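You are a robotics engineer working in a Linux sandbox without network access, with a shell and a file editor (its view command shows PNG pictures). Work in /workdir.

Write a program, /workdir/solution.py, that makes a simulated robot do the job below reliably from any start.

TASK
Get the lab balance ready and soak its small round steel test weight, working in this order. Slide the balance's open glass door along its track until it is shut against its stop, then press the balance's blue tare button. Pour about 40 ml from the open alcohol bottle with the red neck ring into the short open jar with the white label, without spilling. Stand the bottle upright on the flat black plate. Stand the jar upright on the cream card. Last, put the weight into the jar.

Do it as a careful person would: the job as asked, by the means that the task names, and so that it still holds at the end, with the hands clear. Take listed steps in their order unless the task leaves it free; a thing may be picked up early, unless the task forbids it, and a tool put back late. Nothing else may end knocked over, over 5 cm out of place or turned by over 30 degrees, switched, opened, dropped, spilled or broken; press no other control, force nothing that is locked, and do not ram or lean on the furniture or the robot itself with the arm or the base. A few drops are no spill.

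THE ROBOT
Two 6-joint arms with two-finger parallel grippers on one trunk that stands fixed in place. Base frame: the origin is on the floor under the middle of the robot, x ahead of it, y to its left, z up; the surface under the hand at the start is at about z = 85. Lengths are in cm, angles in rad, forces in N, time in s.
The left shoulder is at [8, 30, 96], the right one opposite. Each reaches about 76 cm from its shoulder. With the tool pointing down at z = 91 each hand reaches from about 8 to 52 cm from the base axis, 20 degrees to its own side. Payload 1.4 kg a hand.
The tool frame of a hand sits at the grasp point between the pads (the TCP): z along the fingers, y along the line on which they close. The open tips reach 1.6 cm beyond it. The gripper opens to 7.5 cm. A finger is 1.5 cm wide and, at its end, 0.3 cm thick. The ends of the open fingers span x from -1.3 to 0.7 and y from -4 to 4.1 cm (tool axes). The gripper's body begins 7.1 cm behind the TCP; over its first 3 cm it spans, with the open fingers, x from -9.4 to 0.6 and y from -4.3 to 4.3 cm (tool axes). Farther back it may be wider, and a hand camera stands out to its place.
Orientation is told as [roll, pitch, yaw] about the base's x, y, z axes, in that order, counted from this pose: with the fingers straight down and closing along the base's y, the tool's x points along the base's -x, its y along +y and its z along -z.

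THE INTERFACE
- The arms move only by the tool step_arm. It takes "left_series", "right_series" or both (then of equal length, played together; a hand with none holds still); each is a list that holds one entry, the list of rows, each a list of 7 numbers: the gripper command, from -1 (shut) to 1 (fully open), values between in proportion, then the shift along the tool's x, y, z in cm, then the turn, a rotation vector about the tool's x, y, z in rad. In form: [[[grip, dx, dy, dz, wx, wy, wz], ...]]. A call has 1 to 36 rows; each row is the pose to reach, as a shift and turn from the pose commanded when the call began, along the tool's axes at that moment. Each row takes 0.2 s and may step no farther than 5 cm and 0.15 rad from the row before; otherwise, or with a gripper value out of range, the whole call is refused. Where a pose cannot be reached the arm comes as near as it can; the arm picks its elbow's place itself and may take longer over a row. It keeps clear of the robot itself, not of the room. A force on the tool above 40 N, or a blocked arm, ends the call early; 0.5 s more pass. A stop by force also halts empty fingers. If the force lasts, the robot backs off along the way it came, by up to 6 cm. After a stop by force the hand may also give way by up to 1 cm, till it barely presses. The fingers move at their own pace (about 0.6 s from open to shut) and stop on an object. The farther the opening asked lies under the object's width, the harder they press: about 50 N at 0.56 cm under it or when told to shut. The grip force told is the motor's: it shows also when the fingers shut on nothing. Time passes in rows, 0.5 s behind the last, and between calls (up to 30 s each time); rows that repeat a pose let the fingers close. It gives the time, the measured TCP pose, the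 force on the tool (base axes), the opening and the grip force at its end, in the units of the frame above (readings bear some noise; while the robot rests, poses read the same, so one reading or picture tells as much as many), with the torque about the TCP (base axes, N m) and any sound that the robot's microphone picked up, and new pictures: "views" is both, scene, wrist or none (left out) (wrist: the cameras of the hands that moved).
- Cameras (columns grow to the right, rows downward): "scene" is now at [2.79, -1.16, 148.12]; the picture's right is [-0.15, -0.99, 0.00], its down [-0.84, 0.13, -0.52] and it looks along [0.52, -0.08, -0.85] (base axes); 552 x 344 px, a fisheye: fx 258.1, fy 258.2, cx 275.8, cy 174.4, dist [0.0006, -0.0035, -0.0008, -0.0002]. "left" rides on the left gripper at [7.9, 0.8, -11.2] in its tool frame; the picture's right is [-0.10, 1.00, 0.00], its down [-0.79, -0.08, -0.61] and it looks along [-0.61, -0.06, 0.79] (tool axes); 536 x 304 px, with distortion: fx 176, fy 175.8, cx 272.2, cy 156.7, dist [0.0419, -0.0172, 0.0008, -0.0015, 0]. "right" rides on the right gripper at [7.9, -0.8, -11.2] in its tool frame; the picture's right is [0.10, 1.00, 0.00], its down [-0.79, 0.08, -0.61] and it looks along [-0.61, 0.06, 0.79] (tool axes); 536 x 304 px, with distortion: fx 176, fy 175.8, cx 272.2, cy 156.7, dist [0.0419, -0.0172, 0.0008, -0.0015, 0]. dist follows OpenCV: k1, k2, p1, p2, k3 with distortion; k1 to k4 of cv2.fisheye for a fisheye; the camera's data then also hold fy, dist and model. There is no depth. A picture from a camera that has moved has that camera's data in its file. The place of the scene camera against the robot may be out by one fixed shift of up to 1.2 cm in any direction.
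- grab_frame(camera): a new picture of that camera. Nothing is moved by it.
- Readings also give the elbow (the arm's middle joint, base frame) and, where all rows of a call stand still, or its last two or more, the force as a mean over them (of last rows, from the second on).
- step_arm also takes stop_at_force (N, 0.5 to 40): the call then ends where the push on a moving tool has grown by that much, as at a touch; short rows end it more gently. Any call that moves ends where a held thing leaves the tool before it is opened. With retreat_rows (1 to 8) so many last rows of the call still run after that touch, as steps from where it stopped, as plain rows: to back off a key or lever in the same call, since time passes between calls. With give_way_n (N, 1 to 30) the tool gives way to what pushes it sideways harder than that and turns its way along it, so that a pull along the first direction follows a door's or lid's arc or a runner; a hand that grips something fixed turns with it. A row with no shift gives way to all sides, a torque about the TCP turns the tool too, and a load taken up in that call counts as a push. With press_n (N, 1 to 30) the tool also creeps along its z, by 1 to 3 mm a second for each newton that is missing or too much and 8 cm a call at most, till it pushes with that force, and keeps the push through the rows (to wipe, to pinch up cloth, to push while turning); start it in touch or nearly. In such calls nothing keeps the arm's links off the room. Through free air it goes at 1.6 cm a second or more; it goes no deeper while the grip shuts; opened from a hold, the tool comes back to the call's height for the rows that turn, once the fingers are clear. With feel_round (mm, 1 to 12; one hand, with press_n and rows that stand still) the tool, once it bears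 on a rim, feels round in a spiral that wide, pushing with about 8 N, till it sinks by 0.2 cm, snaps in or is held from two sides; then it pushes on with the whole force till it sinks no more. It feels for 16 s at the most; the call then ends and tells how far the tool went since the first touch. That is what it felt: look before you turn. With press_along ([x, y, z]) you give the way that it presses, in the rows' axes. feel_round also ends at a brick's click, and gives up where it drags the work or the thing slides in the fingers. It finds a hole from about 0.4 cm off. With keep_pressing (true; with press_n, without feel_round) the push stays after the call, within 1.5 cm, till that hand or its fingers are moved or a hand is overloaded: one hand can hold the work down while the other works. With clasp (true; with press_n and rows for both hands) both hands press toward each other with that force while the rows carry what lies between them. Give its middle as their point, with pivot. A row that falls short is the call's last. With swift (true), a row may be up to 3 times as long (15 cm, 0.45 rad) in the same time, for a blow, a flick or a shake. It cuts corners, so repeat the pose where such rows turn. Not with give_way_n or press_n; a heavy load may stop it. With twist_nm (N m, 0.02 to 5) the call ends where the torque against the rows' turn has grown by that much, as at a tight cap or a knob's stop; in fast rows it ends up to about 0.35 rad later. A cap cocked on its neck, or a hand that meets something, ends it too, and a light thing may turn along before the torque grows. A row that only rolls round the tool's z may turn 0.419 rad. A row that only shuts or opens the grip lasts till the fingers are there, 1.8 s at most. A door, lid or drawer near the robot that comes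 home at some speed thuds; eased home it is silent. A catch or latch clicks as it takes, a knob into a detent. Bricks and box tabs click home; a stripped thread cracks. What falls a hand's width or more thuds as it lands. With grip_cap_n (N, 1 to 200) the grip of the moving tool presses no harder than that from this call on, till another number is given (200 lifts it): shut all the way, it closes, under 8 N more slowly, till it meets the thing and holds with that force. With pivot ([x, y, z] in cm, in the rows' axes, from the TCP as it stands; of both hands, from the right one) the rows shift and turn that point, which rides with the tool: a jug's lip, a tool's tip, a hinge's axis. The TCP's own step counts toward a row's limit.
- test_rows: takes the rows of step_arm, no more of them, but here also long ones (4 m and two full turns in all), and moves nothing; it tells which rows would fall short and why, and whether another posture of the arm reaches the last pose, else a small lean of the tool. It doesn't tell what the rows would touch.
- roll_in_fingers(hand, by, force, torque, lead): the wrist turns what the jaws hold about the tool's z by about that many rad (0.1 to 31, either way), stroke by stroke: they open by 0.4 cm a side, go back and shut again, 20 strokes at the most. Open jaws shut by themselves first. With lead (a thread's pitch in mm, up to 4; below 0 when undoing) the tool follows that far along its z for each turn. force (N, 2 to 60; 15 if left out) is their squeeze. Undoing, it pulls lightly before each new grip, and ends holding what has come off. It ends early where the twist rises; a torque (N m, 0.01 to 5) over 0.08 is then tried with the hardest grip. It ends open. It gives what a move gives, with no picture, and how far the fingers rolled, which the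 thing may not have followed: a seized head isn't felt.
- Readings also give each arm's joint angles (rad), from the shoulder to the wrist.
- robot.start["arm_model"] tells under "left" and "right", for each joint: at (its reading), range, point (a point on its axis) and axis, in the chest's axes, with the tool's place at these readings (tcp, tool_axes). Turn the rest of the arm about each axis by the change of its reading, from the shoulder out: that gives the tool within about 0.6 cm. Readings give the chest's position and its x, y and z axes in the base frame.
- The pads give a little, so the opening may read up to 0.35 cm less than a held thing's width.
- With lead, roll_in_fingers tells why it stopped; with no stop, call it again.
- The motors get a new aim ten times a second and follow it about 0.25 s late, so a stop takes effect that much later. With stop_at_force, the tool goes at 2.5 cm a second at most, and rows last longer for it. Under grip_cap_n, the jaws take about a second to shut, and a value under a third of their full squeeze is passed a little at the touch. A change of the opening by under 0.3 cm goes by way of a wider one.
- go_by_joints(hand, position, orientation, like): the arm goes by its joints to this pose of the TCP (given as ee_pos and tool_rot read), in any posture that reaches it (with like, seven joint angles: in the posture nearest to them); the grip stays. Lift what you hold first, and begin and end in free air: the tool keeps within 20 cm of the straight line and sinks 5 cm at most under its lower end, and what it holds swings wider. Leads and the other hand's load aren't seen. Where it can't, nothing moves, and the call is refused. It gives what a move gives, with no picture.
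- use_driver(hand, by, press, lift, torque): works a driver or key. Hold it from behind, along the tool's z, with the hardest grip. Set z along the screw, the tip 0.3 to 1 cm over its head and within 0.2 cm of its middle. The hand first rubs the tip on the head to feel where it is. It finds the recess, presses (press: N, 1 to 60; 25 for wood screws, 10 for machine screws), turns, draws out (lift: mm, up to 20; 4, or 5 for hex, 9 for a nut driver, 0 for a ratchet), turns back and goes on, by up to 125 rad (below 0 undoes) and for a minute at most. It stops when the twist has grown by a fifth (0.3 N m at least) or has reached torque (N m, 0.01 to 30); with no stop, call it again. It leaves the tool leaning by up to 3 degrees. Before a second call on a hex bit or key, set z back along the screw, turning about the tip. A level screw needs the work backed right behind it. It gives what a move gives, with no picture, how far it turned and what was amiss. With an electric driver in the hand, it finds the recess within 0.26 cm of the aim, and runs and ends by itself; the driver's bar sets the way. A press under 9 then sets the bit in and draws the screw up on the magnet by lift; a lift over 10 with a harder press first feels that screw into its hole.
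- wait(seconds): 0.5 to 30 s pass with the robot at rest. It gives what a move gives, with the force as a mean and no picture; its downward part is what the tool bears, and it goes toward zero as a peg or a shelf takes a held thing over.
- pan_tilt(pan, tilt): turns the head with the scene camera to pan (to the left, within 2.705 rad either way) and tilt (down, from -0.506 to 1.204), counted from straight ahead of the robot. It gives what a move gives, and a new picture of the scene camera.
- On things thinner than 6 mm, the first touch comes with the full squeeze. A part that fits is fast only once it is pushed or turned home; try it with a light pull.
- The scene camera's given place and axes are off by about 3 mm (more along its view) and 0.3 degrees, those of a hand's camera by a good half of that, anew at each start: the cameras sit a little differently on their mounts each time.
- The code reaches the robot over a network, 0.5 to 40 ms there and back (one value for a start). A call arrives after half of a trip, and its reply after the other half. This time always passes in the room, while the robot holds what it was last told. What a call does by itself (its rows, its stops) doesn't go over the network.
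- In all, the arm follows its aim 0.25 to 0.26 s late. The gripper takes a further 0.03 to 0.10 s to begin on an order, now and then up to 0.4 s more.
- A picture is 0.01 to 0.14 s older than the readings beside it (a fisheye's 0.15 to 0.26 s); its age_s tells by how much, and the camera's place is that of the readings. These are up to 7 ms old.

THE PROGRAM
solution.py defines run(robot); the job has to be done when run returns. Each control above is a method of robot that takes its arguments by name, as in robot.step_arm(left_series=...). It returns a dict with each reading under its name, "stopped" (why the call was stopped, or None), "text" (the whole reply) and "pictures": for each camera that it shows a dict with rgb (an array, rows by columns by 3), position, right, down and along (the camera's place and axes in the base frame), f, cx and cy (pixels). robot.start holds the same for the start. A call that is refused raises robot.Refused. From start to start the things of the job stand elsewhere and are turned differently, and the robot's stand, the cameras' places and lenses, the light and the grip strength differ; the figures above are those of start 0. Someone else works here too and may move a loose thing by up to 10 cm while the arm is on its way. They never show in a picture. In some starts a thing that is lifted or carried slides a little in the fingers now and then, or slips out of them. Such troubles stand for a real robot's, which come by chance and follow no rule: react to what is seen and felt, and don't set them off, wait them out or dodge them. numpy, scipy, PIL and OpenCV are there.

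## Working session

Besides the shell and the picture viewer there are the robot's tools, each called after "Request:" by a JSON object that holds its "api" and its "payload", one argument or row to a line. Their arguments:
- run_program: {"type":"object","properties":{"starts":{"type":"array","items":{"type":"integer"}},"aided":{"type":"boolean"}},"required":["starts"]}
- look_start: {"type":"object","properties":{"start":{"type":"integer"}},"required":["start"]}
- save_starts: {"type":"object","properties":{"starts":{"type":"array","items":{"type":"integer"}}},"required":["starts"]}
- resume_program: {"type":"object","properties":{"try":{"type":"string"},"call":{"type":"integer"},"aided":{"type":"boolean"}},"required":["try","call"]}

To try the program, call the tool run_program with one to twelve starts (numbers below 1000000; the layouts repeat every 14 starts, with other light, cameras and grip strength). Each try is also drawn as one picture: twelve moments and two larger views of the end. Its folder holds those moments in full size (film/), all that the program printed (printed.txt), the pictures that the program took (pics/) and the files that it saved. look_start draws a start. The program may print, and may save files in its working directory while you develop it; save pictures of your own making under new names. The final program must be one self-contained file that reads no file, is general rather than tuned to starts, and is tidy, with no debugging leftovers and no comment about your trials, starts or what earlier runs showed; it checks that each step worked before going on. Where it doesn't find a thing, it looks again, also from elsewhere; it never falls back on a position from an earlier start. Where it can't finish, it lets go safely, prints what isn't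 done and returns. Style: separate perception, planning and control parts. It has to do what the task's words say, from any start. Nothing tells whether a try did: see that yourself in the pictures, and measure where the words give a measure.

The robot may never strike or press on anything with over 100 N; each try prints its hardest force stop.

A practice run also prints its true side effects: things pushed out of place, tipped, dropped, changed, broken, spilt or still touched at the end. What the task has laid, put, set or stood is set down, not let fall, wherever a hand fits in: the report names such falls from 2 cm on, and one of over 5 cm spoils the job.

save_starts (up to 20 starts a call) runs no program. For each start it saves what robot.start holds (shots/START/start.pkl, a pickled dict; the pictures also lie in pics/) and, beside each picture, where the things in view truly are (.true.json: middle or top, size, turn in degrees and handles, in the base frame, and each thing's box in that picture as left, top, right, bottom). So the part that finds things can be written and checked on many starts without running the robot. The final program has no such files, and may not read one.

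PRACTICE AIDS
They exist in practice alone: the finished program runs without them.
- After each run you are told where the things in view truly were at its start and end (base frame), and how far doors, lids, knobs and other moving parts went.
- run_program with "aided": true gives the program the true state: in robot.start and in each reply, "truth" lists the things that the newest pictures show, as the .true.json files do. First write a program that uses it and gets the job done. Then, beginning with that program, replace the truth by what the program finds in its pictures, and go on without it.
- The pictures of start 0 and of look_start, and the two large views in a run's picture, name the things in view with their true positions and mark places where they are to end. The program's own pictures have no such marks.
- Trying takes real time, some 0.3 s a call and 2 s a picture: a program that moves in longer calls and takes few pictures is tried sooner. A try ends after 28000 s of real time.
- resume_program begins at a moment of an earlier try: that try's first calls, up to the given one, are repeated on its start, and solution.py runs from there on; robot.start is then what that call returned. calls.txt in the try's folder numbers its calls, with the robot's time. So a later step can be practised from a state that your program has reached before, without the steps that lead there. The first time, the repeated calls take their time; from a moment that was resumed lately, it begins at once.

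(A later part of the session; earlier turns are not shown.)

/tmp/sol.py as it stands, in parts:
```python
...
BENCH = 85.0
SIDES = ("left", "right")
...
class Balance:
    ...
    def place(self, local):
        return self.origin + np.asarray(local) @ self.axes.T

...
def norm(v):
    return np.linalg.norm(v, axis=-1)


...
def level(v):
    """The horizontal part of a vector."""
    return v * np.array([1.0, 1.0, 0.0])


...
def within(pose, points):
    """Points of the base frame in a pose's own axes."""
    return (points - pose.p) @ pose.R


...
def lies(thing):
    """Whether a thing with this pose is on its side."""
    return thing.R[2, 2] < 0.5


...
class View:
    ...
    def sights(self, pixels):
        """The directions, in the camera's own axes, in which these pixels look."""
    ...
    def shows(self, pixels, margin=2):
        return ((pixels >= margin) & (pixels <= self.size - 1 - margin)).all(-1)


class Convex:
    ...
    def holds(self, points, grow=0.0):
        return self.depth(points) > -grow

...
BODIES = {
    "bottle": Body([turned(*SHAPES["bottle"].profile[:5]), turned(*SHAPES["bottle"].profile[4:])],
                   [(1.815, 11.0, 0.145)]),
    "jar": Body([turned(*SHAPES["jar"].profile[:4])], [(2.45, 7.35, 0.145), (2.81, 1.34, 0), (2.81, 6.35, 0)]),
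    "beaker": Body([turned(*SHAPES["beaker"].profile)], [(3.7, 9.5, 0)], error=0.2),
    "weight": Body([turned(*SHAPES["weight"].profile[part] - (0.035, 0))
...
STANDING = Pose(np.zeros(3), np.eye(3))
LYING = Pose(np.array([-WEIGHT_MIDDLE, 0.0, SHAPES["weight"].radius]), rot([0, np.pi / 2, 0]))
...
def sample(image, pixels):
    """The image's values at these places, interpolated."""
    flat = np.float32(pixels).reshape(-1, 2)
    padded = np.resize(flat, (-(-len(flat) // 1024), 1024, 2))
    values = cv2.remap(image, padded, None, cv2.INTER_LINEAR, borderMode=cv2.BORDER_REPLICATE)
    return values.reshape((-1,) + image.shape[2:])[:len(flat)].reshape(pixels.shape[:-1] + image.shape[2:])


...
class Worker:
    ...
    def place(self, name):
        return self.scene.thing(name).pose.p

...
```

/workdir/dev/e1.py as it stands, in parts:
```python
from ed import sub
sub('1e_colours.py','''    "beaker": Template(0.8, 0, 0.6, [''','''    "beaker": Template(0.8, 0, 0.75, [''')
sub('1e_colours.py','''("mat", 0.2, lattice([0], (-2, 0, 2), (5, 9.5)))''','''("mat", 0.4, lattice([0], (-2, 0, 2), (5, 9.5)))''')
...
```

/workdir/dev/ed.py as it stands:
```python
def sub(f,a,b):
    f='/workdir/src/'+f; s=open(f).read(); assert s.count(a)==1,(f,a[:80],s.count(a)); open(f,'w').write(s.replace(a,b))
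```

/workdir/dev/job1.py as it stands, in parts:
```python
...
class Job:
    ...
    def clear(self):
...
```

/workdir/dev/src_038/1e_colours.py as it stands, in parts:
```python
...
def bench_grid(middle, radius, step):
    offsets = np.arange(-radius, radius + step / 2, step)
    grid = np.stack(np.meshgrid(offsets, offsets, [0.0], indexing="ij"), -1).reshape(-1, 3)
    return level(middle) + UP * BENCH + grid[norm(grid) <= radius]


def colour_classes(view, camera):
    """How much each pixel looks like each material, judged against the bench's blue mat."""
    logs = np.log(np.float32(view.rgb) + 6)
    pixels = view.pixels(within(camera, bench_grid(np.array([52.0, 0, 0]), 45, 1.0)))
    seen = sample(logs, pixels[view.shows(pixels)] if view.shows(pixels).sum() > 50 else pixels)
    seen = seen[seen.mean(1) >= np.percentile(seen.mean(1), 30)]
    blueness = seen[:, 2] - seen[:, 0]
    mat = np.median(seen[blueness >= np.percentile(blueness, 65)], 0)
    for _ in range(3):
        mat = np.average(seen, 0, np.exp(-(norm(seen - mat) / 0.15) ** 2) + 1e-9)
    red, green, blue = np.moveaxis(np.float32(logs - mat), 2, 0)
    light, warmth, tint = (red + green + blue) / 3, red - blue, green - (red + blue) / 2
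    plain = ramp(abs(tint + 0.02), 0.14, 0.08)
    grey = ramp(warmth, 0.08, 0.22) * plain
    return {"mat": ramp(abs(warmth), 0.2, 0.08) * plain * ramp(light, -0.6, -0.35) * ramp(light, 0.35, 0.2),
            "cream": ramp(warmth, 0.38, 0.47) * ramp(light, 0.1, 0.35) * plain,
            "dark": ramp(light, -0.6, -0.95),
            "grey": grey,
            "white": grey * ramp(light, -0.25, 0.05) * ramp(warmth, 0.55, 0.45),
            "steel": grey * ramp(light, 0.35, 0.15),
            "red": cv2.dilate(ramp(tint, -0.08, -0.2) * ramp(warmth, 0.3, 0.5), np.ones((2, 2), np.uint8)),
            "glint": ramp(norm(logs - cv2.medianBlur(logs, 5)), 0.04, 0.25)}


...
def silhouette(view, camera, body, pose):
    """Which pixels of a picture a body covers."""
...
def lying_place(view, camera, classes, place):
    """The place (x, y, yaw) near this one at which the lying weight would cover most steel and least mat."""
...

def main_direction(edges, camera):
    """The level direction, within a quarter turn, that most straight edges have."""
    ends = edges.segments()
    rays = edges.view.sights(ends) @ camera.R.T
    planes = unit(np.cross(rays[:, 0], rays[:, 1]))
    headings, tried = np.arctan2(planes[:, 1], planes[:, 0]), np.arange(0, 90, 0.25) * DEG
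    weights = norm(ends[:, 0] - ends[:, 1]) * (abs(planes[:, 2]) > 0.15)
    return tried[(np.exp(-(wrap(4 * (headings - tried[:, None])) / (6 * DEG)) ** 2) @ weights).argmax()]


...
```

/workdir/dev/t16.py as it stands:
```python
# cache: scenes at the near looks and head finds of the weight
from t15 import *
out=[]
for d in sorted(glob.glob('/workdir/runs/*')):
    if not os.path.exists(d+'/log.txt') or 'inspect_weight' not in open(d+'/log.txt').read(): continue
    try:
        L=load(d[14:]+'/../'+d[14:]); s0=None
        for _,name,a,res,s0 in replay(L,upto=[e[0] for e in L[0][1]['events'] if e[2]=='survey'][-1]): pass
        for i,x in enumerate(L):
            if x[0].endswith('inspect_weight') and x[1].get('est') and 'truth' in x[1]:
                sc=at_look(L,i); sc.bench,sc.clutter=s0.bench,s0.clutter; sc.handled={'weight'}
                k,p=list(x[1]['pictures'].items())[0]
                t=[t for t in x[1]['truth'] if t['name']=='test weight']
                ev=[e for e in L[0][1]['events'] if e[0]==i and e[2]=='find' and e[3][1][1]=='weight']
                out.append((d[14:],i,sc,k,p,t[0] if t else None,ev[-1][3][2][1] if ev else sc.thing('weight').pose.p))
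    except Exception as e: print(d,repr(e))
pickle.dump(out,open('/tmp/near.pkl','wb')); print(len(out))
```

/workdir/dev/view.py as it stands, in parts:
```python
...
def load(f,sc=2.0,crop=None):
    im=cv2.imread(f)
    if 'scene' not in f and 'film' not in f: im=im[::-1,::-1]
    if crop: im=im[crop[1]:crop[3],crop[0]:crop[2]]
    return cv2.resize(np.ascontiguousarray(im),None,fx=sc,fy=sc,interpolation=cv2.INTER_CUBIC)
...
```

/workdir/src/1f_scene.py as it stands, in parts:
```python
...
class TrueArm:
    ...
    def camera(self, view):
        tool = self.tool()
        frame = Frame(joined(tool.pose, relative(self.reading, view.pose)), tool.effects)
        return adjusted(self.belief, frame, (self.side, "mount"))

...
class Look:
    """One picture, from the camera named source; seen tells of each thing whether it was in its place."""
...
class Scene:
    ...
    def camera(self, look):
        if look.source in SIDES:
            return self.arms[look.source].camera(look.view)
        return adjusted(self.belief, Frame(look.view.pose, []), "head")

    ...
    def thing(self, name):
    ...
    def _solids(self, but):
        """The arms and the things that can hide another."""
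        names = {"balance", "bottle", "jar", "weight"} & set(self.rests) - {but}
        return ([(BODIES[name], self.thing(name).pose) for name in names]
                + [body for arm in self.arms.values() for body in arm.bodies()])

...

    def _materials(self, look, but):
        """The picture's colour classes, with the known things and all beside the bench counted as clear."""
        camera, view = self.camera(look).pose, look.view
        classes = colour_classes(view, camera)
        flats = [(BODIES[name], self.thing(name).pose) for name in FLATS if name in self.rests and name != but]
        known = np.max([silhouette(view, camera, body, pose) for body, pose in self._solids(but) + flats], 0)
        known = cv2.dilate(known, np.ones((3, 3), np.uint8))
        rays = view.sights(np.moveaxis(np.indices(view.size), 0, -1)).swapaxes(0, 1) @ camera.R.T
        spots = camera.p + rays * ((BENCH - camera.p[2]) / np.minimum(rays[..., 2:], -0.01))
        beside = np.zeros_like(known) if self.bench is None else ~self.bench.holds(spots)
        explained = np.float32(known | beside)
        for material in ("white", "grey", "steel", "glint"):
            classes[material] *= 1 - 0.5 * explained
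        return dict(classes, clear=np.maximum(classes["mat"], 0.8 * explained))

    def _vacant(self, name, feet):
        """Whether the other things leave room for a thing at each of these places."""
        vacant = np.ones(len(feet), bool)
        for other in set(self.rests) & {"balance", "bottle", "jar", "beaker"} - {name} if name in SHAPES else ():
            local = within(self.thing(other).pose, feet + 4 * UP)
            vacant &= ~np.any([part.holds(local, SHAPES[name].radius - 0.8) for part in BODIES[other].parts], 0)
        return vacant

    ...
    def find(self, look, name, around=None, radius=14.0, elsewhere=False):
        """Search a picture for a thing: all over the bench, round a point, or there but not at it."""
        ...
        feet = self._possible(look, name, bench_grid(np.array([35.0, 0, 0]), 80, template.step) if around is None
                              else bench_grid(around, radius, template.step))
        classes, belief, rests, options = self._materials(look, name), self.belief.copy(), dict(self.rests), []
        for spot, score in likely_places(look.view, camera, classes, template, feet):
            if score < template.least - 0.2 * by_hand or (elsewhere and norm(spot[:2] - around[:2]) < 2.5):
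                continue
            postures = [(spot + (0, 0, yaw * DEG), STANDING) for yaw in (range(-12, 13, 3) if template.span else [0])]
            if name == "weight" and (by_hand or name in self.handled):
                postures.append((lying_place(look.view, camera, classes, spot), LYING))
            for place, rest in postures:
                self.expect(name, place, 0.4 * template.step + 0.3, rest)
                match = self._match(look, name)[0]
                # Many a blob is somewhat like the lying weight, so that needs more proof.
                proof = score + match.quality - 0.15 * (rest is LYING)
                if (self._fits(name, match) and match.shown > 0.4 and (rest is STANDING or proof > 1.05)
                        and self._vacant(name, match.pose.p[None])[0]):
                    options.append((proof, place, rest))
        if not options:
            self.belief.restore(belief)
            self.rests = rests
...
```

View /tmp/v.png

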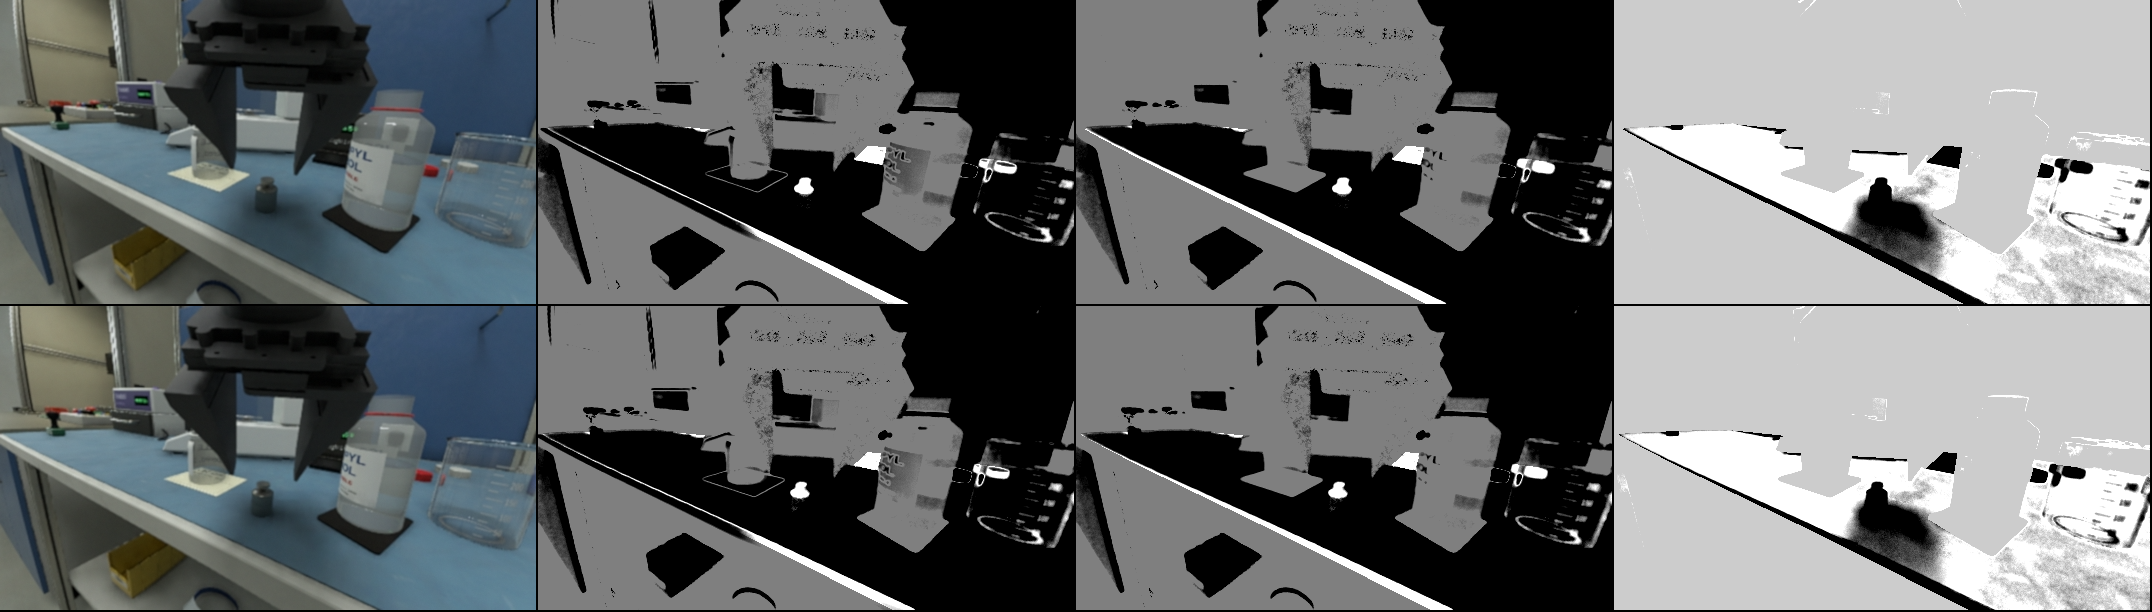

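```bash
cd /workdir; cat > /tmp/e.py <<'EOF'
import sys; sys.path.insert(0,'/workdir/dev')
from ed import sub
sub('1f_scene.py','''                postures.append((lying_place(look.view, camera, classes, spot), LYING))
''','''                postures.append((lying_place(look.view, camera, classes, spot), LYING))
            if name == "weight" and by_hand:
                postures.append((place_by_top(camera, spot), STANDING))
''')
sub('1e_colours.py','''def main_direction(''','''def place_by_top(camera, place):
    """Where the weight stands if the steel seen at a place is its top alone, with its side mirroring the mat."""
    sight = np.r_[place[:2], BENCH + 1.2] - camera.p
    return level(camera.p + sight * (BENCH + 2.8 - camera.p[2]) / sight[2])


def main_direction(''')
EOF
python /tmp/e.py; cd dev; export MALLOC_TRIM_THRESHOLD_=1000000000 MALLOC_MMAP_THRESHOLD_=1000000000; sed -i "s#glob.glob('/workdir/runs/\*')#glob.glob('/workdir/runs/'+sys.argv[1]+'*')#; s#/tmp/near.pkl','wb'#/tmp/near'+sys.argv[1]+'.pkl','wb'#" t16.py; cat > t18.py <<'EOF'
from rp import *
n=0
for run,i,sc,k,p,t,around in pickle.load(open(sys.argv[1],'rb')):
    if t is None: continue
    look=Look(k,p); ok=sc.find(look,'weight',np.array(around),10.0); w=sc.thing('weight').pose; n+=1
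    e=norm((w.p+1.7*w.R[:,2])[:2]-t['centre'][:2]); good=ok and lies(w)==(t['tilt']>45) and e<1.2
    if not good: print(run,i,'tilt',t['tilt'],ok,lies(w),'err %.1f'%e)
print(n)
EOF
(python t16.py 039 && python t18.py /tmp/near039.pkl) > /tmp/o1 2>&1 & python t18.py /tmp/near.pkl; wait; cat /tmp/o1
```

```text
024_start17 112 tilt 90 True True err 1.4
038_start13 292 tilt 0 False True err 16.1
038_start4 244 tilt 90 False True err 0.9
038_start4 248 tilt 90 False True err 0.2
038_start4 252 tilt 90 False True err 0.2
82
73
039_start12 120 tilt 90 False False err 0.4
039_start12 124 tilt 90 False False err 0.4
039_start7 122 tilt 90 False False err 0.2
039_start7 218 tilt 169 True True err 3.0
039_start7 223 tilt 169 True True err 2.9
039_start7 228 tilt 169 True True err 2.6
039_start7 314 tilt 0 False False err 0.3
039_start8 133 tilt 90 True True err 1.5
73
```

```bash
cd /workdir/dev; export MALLOC_TRIM_THRESHOLD_=1000000000 MALLOC_MMAP_THRESHOLD_=1000000000; python V.py 039_start12 2 1.6 - -120 -124 -128 -118; cp /tmp/v.png /tmp/a.png; python V.py 039_start7 2 1.6 - -122 -314;  python - <<'EOF'
import cv2,numpy as np
a=cv2.imread('/tmp/a.png');b=cv2.imread('/tmp/v.png');w=max(a.shape[1],b.shape[1])
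p=lambda x:cv2.copyMakeBorder(x,0,0,0,w-x.shape[1],0)
cv2.imwrite('/tmp/v.png',np.vstack([p(a),p(b)]))
EOF
tail -12 ../runs/039_start12/log.txt | cut -c1-170; grep -n "^31[0-9]\|^12[0-7]" ../runs/039_start7/log.txt | cut -c1-170
```

```text
109 holding/_grip:2166 L wei+75 car+95 bal+91 but+91 | d 0.07 0.0 | tilt 0.2 z 1.59 true 0 err [-0.11  0.3   0.09] | car[0.  0.3]
117   find weight scene True [59.7  4.1 85. ] [56.75  3.   85.  ] 0.0 [0.7 1. ]
118  S wei+71 jar+70 car+92 pla+89 bot+58 bal+93 bea+66 but+91 kno+96 | car[0.  0.3] pla[0.1 0.2] bot[-0.   0.2] jar[0.1 0.2] wei[0.1 0.4]
120 holding/inspect_weight L fin+92 wei!26 car+87 jar+58 pla+86 bot+68 bal+78 bea?66 | d 0.13 0.1 | car[0.  0.3] pla[0.1 0.2] bot[-0.   0.2] jar[0.1 0.2]
120   find weight left False [56.71  2.95 85.  ]   [0. 0.]
122   find weight scene True [56.71  2.95 85.  ] [56.73  3.   85.  ] 0.0 [0.7 1. ]
124 holding/inspect_weight L fin+87 wei!40 car+88 jar+58 bal+76 pla+93 bea?88 but+91 | d 0.20 0.1 | car[0.  0.3] pla[0.1 0.2] jar[0.1 0.2]
124   find weight left False [56.73  3.   85.  ]   [0.4 1. ]
126   find weight scene True [56.73  3.   85.  ] [56.75  3.13 85.  ] 0.0 [0.72 1.  ]
128 holding/inspect_weight L fin+97 wei!43 car+81 jar+52 bal+89 pla+87 bot+68 bea?71 | d 0.17 0.1 | car[-0.   0.3] pla[0.1 0.2] bot[-0.   0.2] jar[0.1 0.2]
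128   find weight left True [56.75  3.13 85.  ] [58.38  3.36 86.2 ] 1.2 [0.72 1.  ]
128   INSPECT True [ 56.96   2.86 199.18] [([56.6, 2.6, 86.2], 111.0, 90)]
80:120  S wei+70 car+92 jar+62 bot+67 pla+88 bal+94 bea+55 but+94 kno+97 | car[-0.3  0.2] pla[-0.2  0. ] bot[-0.2  0.1] jar[-0.2 -0. ] wei[-0.1  0.2]
81:122 holding/inspect_weight L fin+85 wei!23 car+92 jar+62 pla+86 bot+80 bal+80 | d 0.11 0.1 | car[-0.3  0.1] pla[-0.2  0. ] bot[-0.2  0.1] jar[-0.2 -0. ]
82:122   find weight left False [50.38 -7.74 85.  ]   [0.47 0.64]
83:124   find weight scene True [50.38 -7.74 85.  ] [50.41 -7.74 85.  ] 0.0 [0.67 1.  ]
84:127 holding/inspect_weight R fin+94 wei!39 car+96 jar+58 pla+88 bot+66 bal?81 bea?71 | d 0.14 0.2 | car[-0.3  0.1] pla[-0.2 -0. ] bot[-0.2  0. ] jar[-0.2  0. ]
85:127   find weight right True [50.41 -7.75 85.  ] [49.23 -8.32 86.2 ] 1.2 [0.54 1.  ]
86:127   INSPECT True [50.59 -7.68 25.34] [([50.5, -7.9, 86.2], 113.0, 90)]
87:127   TAKE weight left -4.83 head 18.67 lean 50.47
206:314 holding/inspect_weight R fin+93 car+99 jar!38 wei+75 bal+90 kno+98 | d 0.07 0.1 | car[-0.3  0.1] wei[-0.3  0.1]
207:314   find jar right False [ 51.23 -14.68  85.  ]   [0.39 0.91]
208:314   find weight right False [50.88 -1.44 85.  ]   [0.75 1.  ]
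209:316   find weight scene True [50.88 -1.44 85.  ] [50.88 -1.47 85.  ] 0.0 [0.83 1.  ]
210:318 holding/inspect_weight L fin+93 wei+86 car+94 jar+60 bal+83 bot+74 pla+89 | d 0.08 0.0 | car[-0.4  0.1] pla[-0.3  0. ] bot[-0.3  0.1] jar[-0.4  0.1] wei[-0.3  0.1
211:318   find weight left True [50.88 -1.44 85.  ] [50.88 -1.43 85.  ] 0.0 [0.87 1.  ]
212:318   INSPECT False [50.88 -1.43  2.  ] [([51.2, -1.5, 86.8], 93.0, 0)]
213:318   TAKE weight left 5.0 head -35.02 lean 30.0
```

View /tmp/v.png

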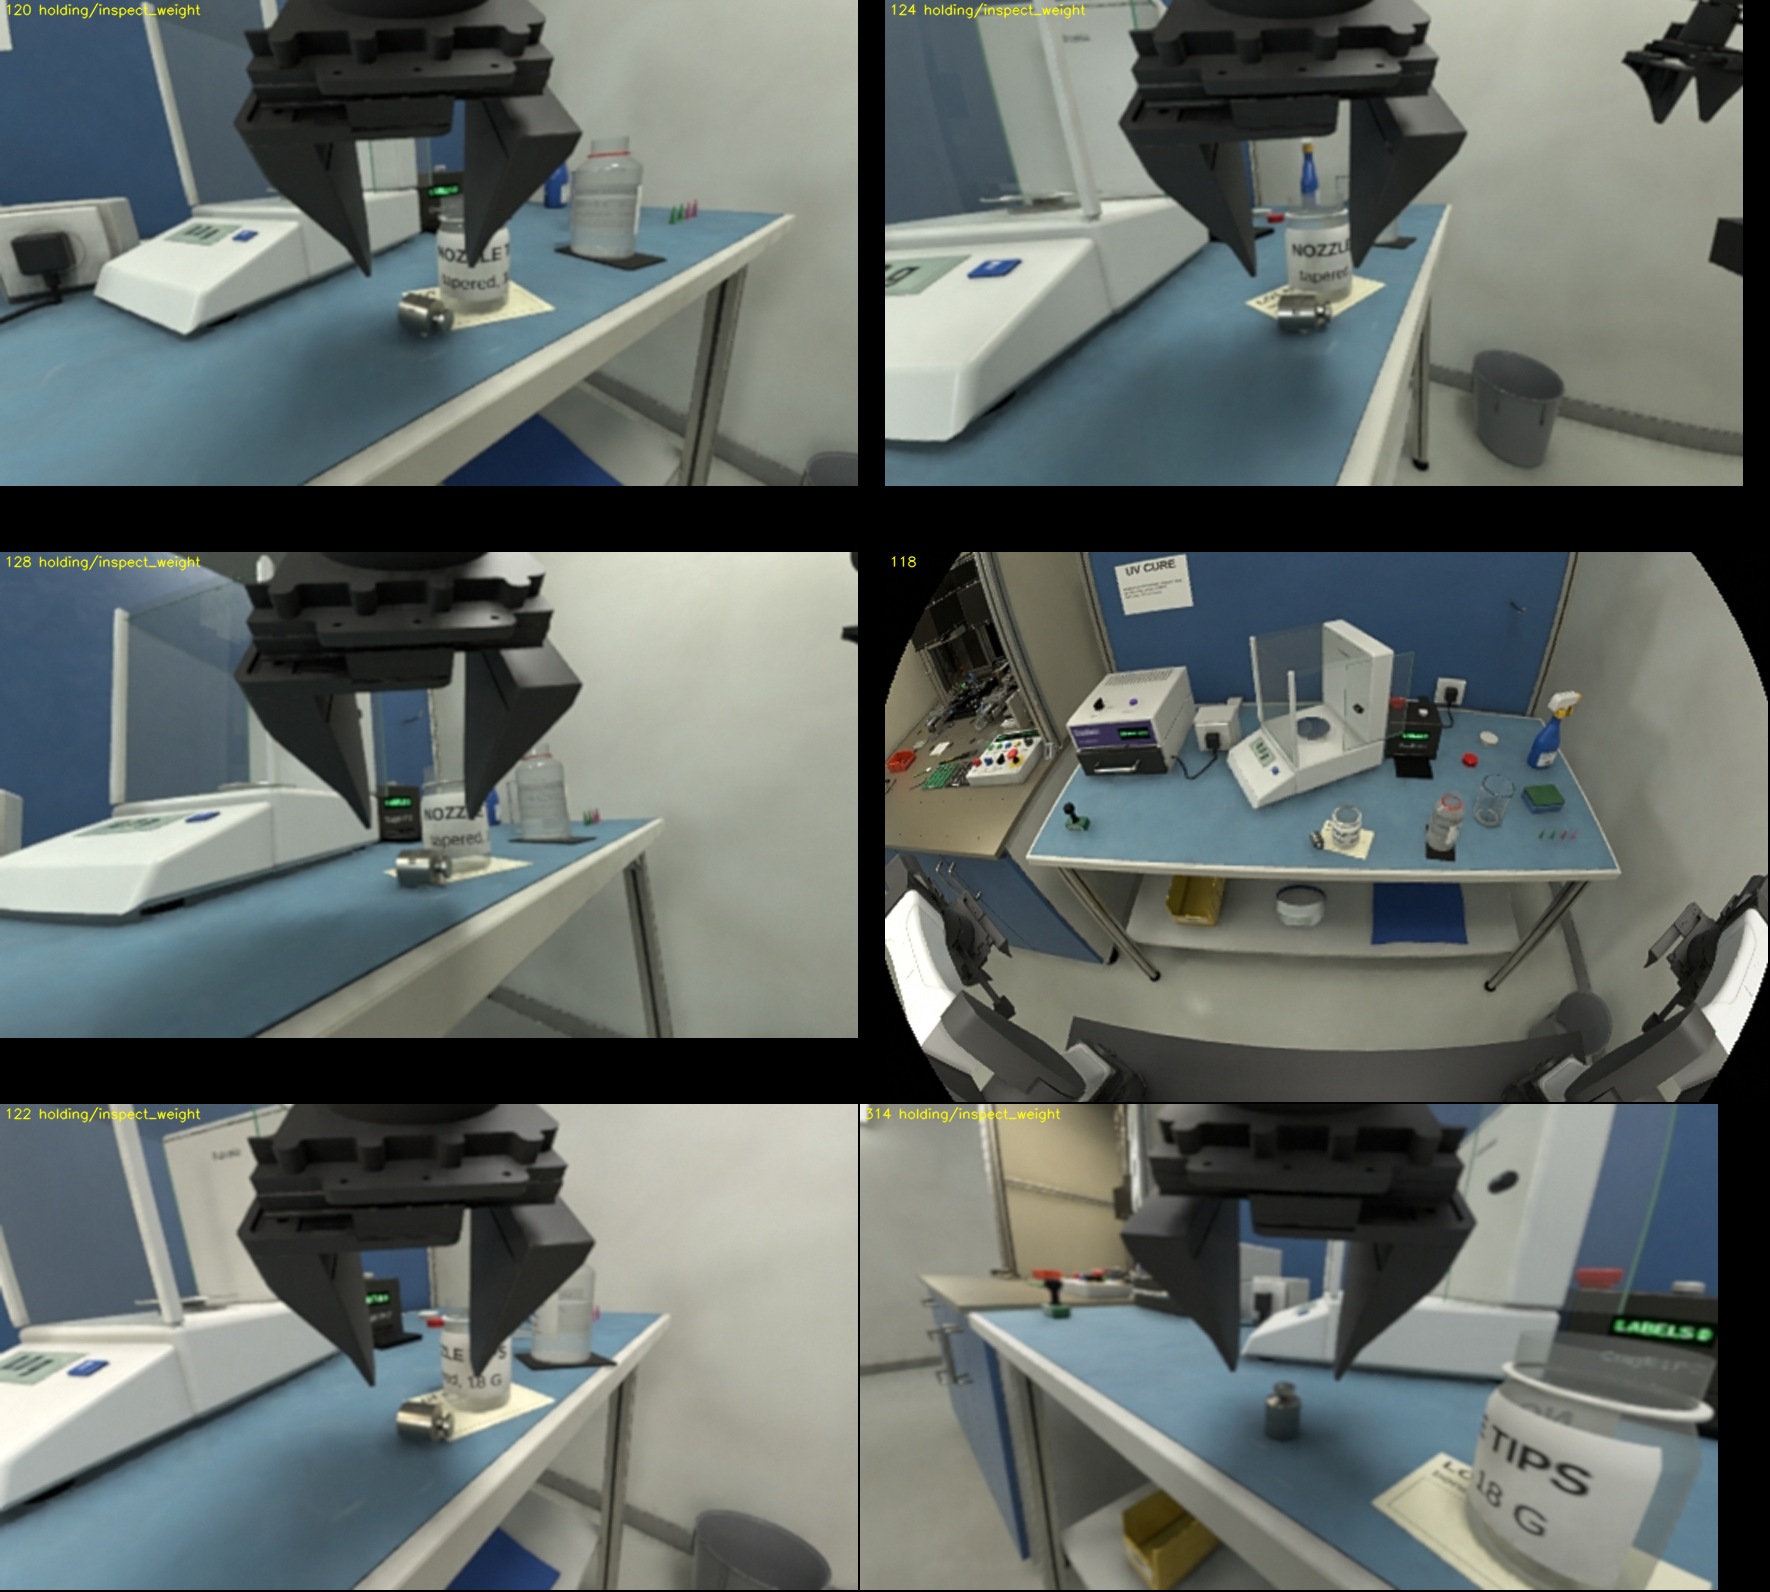

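```bash
cd /workdir/dev; export MALLOC_TRIM_THRESHOLD_=1000000000 MALLOC_MMAP_THRESHOLD_=1000000000; python t15.py 039_start12 120 124 > /tmp/o1 & python t15.py 039_start7 122 314; wait; cat /tmp/o1; python t15.py 039_start7 122 314 >/dev/null
```

```text
122 [([50.5, -7.9, 86.2], 90, 113.0)]
  [50.  -7.1] 0.66 | [50.  -7.1  0. ] q 0.40 sh 1.00 | [ 50.5  -7.  330. ] q 0.37 sh 1.00
  [52.2 -7.6] 0.65 | [52.2 -7.6  0. ] q 0.29 sh 1.00 | [ 50.9  -7.3 340. ] q 0.38 sh 1.00
  [ 49.4 -13.2] 0.65 | [ 49.4 -13.2   0. ] q 0.00 sh 0.00 | [ 48.7 -14.1 180. ] q 0.00 sh 0.00
314 [([51.2, -1.5, 86.8], 0, 93.0)]
  [43.9 -4.1] 0.48 | [43.9 -4.1  0. ] q 0.16 sh 1.00 | [ 44.   -5.4 280. ] q 0.17 sh 1.00
  [43.5 -1.9] 0.54 | [43.5 -1.9  0. ] q 0.21 sh 1.00 | [ 43.6  -3.2 280. ] q 0.11 sh 1.00
  [43.4  1.2] 0.46 | [43.4  1.2  0. ] q 0.09 sh 1.00 | [ 43.1   0.5 280. ] q 0.22 sh 1.00
120 [([56.6, 2.6, 86.2], 90, 111.0)]
  [56.9  0.1] 0.66 | [56.9  0.1  0. ] q 0.35 sh 0.93 | [55.6 -0.6 90. ] q 0.46 sh 0.54
  [54.7 -0.9] 0.62 | [54.7 -0.9  0. ] q 0.29 sh 0.77 | [55.4 -1.8 80. ] q 0.36 sh 0.48
  [62. -3.] 0.61 | [62. -3.  0.] q 0.00 sh 0.00 | [60.7 -3.7 80. ] q 0.00 sh 0.00
124 [([56.6, 2.6, 86.2], 90, 111.0)]
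  [61.2 -0.8] 0.43 | [61.2 -0.8  0. ] q 0.00 sh 0.00 | [61.2 -0.8  0. ] q 0.30 sh 0.62
  [57.7  0.3] 0.42 | [57.7  0.3  0. ] q 0.39 sh 0.84 | [57.7  0.3  0. ] q 0.29 sh 1.00
  [48.7  3.5] 0.42 | [48.7  3.5  0. ] q 0.40 sh 1.00 | [48.7  3.5  0. ] q 0.41 sh 1.00
```

View /tmp/v.png

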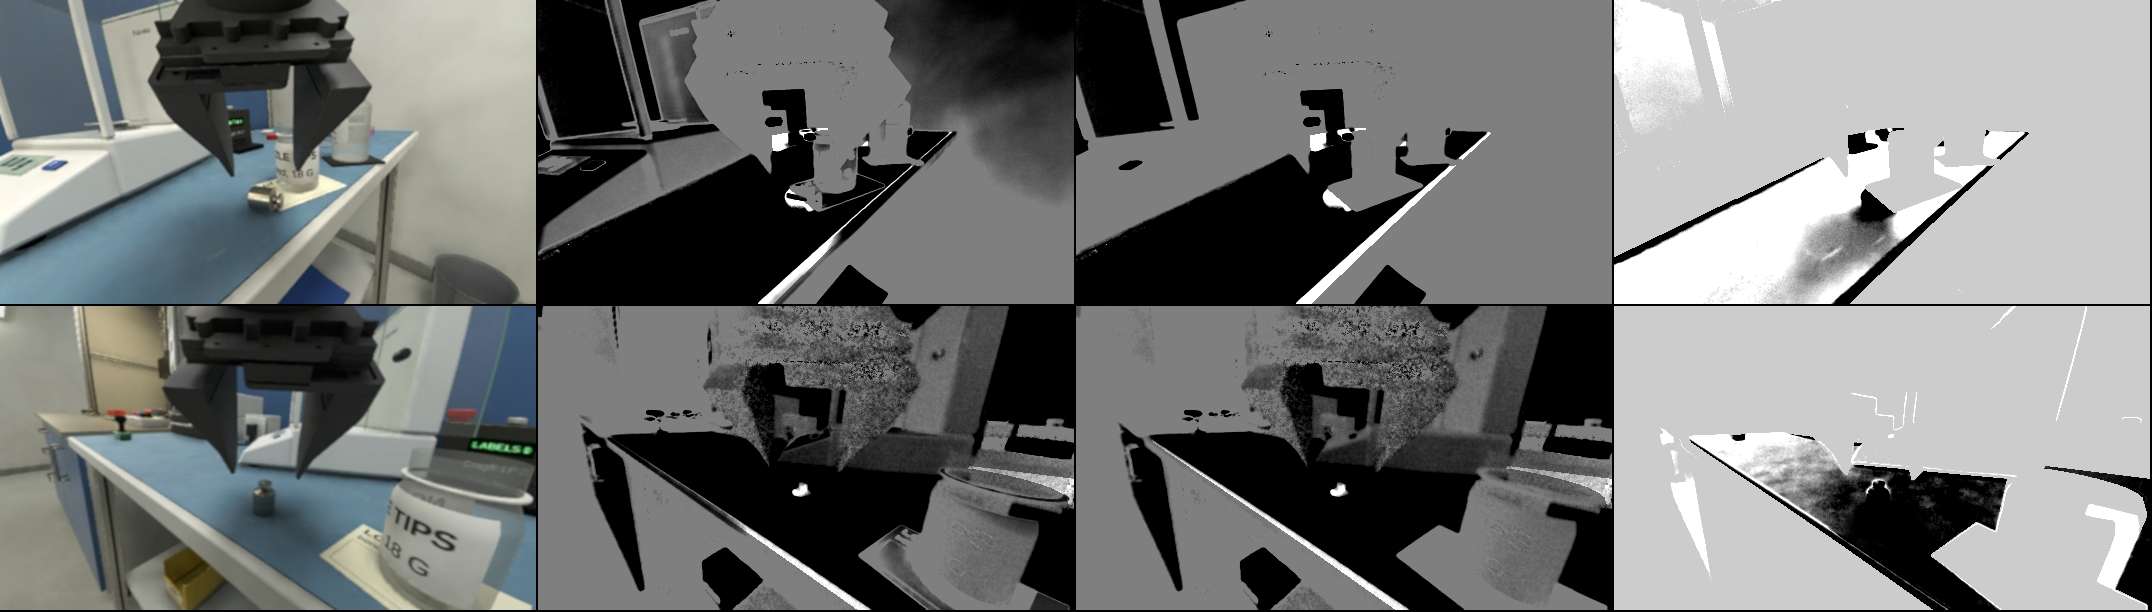

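```bash
cd /workdir; cp -r src dev/src_039b; cat > /tmp/e.py <<'EOF'
import sys; sys.path.insert(0,'/workdir/dev')
from ed import sub
sub('1e_colours.py','''def colour_classes(view, camera):
    """How much each pixel looks like each material, judged against the bench's blue mat."""
    logs = np.log(np.float32(view.rgb) + 6)
    pixels = view.pixels(within(camera, bench_grid(np.array([52.0, 0, 0]), 45, 1.0)))
    seen = sample(logs, pixels[view.shows(pixels)] if view.shows(pixels).sum() > 50 else pixels)
''','''def colour_classes(view, camera, covered=None):
    """How much each pixel looks like each material, judged against the bench's blue mat where that is not covered."""
    logs = np.log(np.float32(view.rgb) + 6)
    pixels = view.pixels(within(camera, bench_grid(np.array([52.0, 0, 0]), 45, 1.0)))
    usable = view.shows(pixels) & (covered is None or sample(covered, pixels) < 0.5)
    seen = sample(logs, pixels[usable] if usable.sum() > 50 else pixels)
''')
s=open('/workdir/src/1f_scene.py').read()
a=s.index('    def _materials'); b=s.index('    def _vacant')
s=s[:a]+'''    def _materials(self, look, but):
        """The picture's colour classes, with the known things and all beside the bench counted as clear."""
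        def mask(body, pose):
            return np.float32(cv2.dilate(silhouette(view, camera, body, pose), np.ones((3, 3), np.uint8)))

        camera, view = self.camera(look).pose, look.view
        rays = view.sights(np.moveaxis(np.indices(view.size), 0, -1)).swapaxes(0, 1) @ camera.R.T
        spots = camera.p + rays * ((BENCH - camera.p[2]) / np.minimum(rays[..., 2:], -0.01))
        explained = np.maximum(np.max([mask(*solid) for solid in self._solids(but)], 0), ~self.bench.holds(spots))
        classes, near_weight = colour_classes(view, camera, explained), but == "weight" and look.source in SIDES
        for name, material in (("card", "cream"), ("plate", "dark")):
            if name in self.rests and name != but:
                bare = classes[material] if near_weight else 1
                explained = np.maximum(explained, bare * mask(BODIES[name], self.thing(name).pose))
        for material in ("white", "grey", "steel", "glint"):
            classes[material] *= 1 - 0.5 * explained
        return dict(classes, clear=np.maximum(classes["mat"], 0.8 * explained))

'''+s[b:]
open('/workdir/src/1f_scene.py','w').write(s)
EOF
python /tmp/e.py; cd dev; export MALLOC_TRIM_THRESHOLD_=1000000000 MALLOC_MMAP_THRESHOLD_=1000000000; python t18.py /tmp/near039.pkl > /tmp/o1 2>&1 & python t18.py /tmp/near.pkl; wait; cat /tmp/o1
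```

```text
024_start17 112 tilt 90 True True err 1.4
038_start13 292 tilt 0 False True err 16.1
038_start4 244 tilt 90 False True err 0.9
038_start4 248 tilt 90 True True err 7.9
038_start4 252 tilt 90 False True err 0.2
82
039_start7 127 tilt 90 True True err 1.4
039_start7 223 tilt 169 True True err 2.8
039_start7 228 tilt 169 True True err 2.7
039_start8 214 tilt 90 True True err 1.4
73
```

```bash
cd /workdir/dev; export MALLOC_TRIM_THRESHOLD_=1000000000 MALLOC_MMAP_THRESHOLD_=1000000000; python t15.py 039_start12 120 124; cp /tmp/v.png /tmp/a.png;  python t15.py 038_start4 248; python - <<'EOF'
import cv2,numpy as np
a=cv2.imread('/tmp/a.png');b=cv2.imread('/tmp/v.png');w=max(a.shape[1],b.shape[1])
p=lambda x:cv2.copyMakeBorder(x,0,0,0,w-x.shape[1],0)
cv2.imwrite('/tmp/v.png',np.vstack([p(a),p(b)]))
EOF
```

```text
120 [([56.6, 2.6, 86.2], 90, 111.0)]
  [56.4  2.3] 0.80 | [56.4  2.3  0. ] q 0.40 sh 1.00 | [ 57.1   2.8 190. ] q 0.45 sh 1.00
  [54.5 -1. ] 0.64 | [54.5 -1.   0. ] q 0.20 sh 1.00 | [55.4  0.1 80. ] q 0.36 sh 0.97
  [54.4  4. ] 0.63 | [54.4  4.   0. ] q 0.41 sh 1.00 | [ 55.7   3.5 250. ] q 0.40 sh 1.00
124 [([56.6, 2.6, 86.2], 90, 111.0)]
  [57.2  4.2] 0.84 | [57.2  4.2  0. ] q 0.36 sh 1.00 | [ 57.3   2.9 170. ] q 0.46 sh 1.00
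  [56.2  2.3] 0.75 | [56.2  2.3  0. ] q 0.32 sh 1.00 | [ 57.1   3.  170. ] q 0.35 sh 1.00
  [59.4  1.2] 0.66 | [59.4  1.2  0. ] q 0.23 sh 0.93 | [ 58.7   2.5 350. ] q 0.49 sh 1.00
248 [([55.9, 2.9, 86.2], 90, 125.0)]
  [53.3  9.7] 0.85 | [53.3  9.7  0. ] q 0.29 sh 0.55 | [ 52.2  10.2 170. ] q 0.58 sh 0.47
  [52.1 -3.5] 0.69 | [52.1 -3.5  0. ] q 0.53 sh 0.54 | [52.8 -2.4 60. ] q 0.00 sh 0.00
  [59.3  2.3] 0.63 | [59.3  2.3  0. ] q 0.00 sh 0.00 | [ 58.   3. 330.] q 0.00 sh 0.00
```

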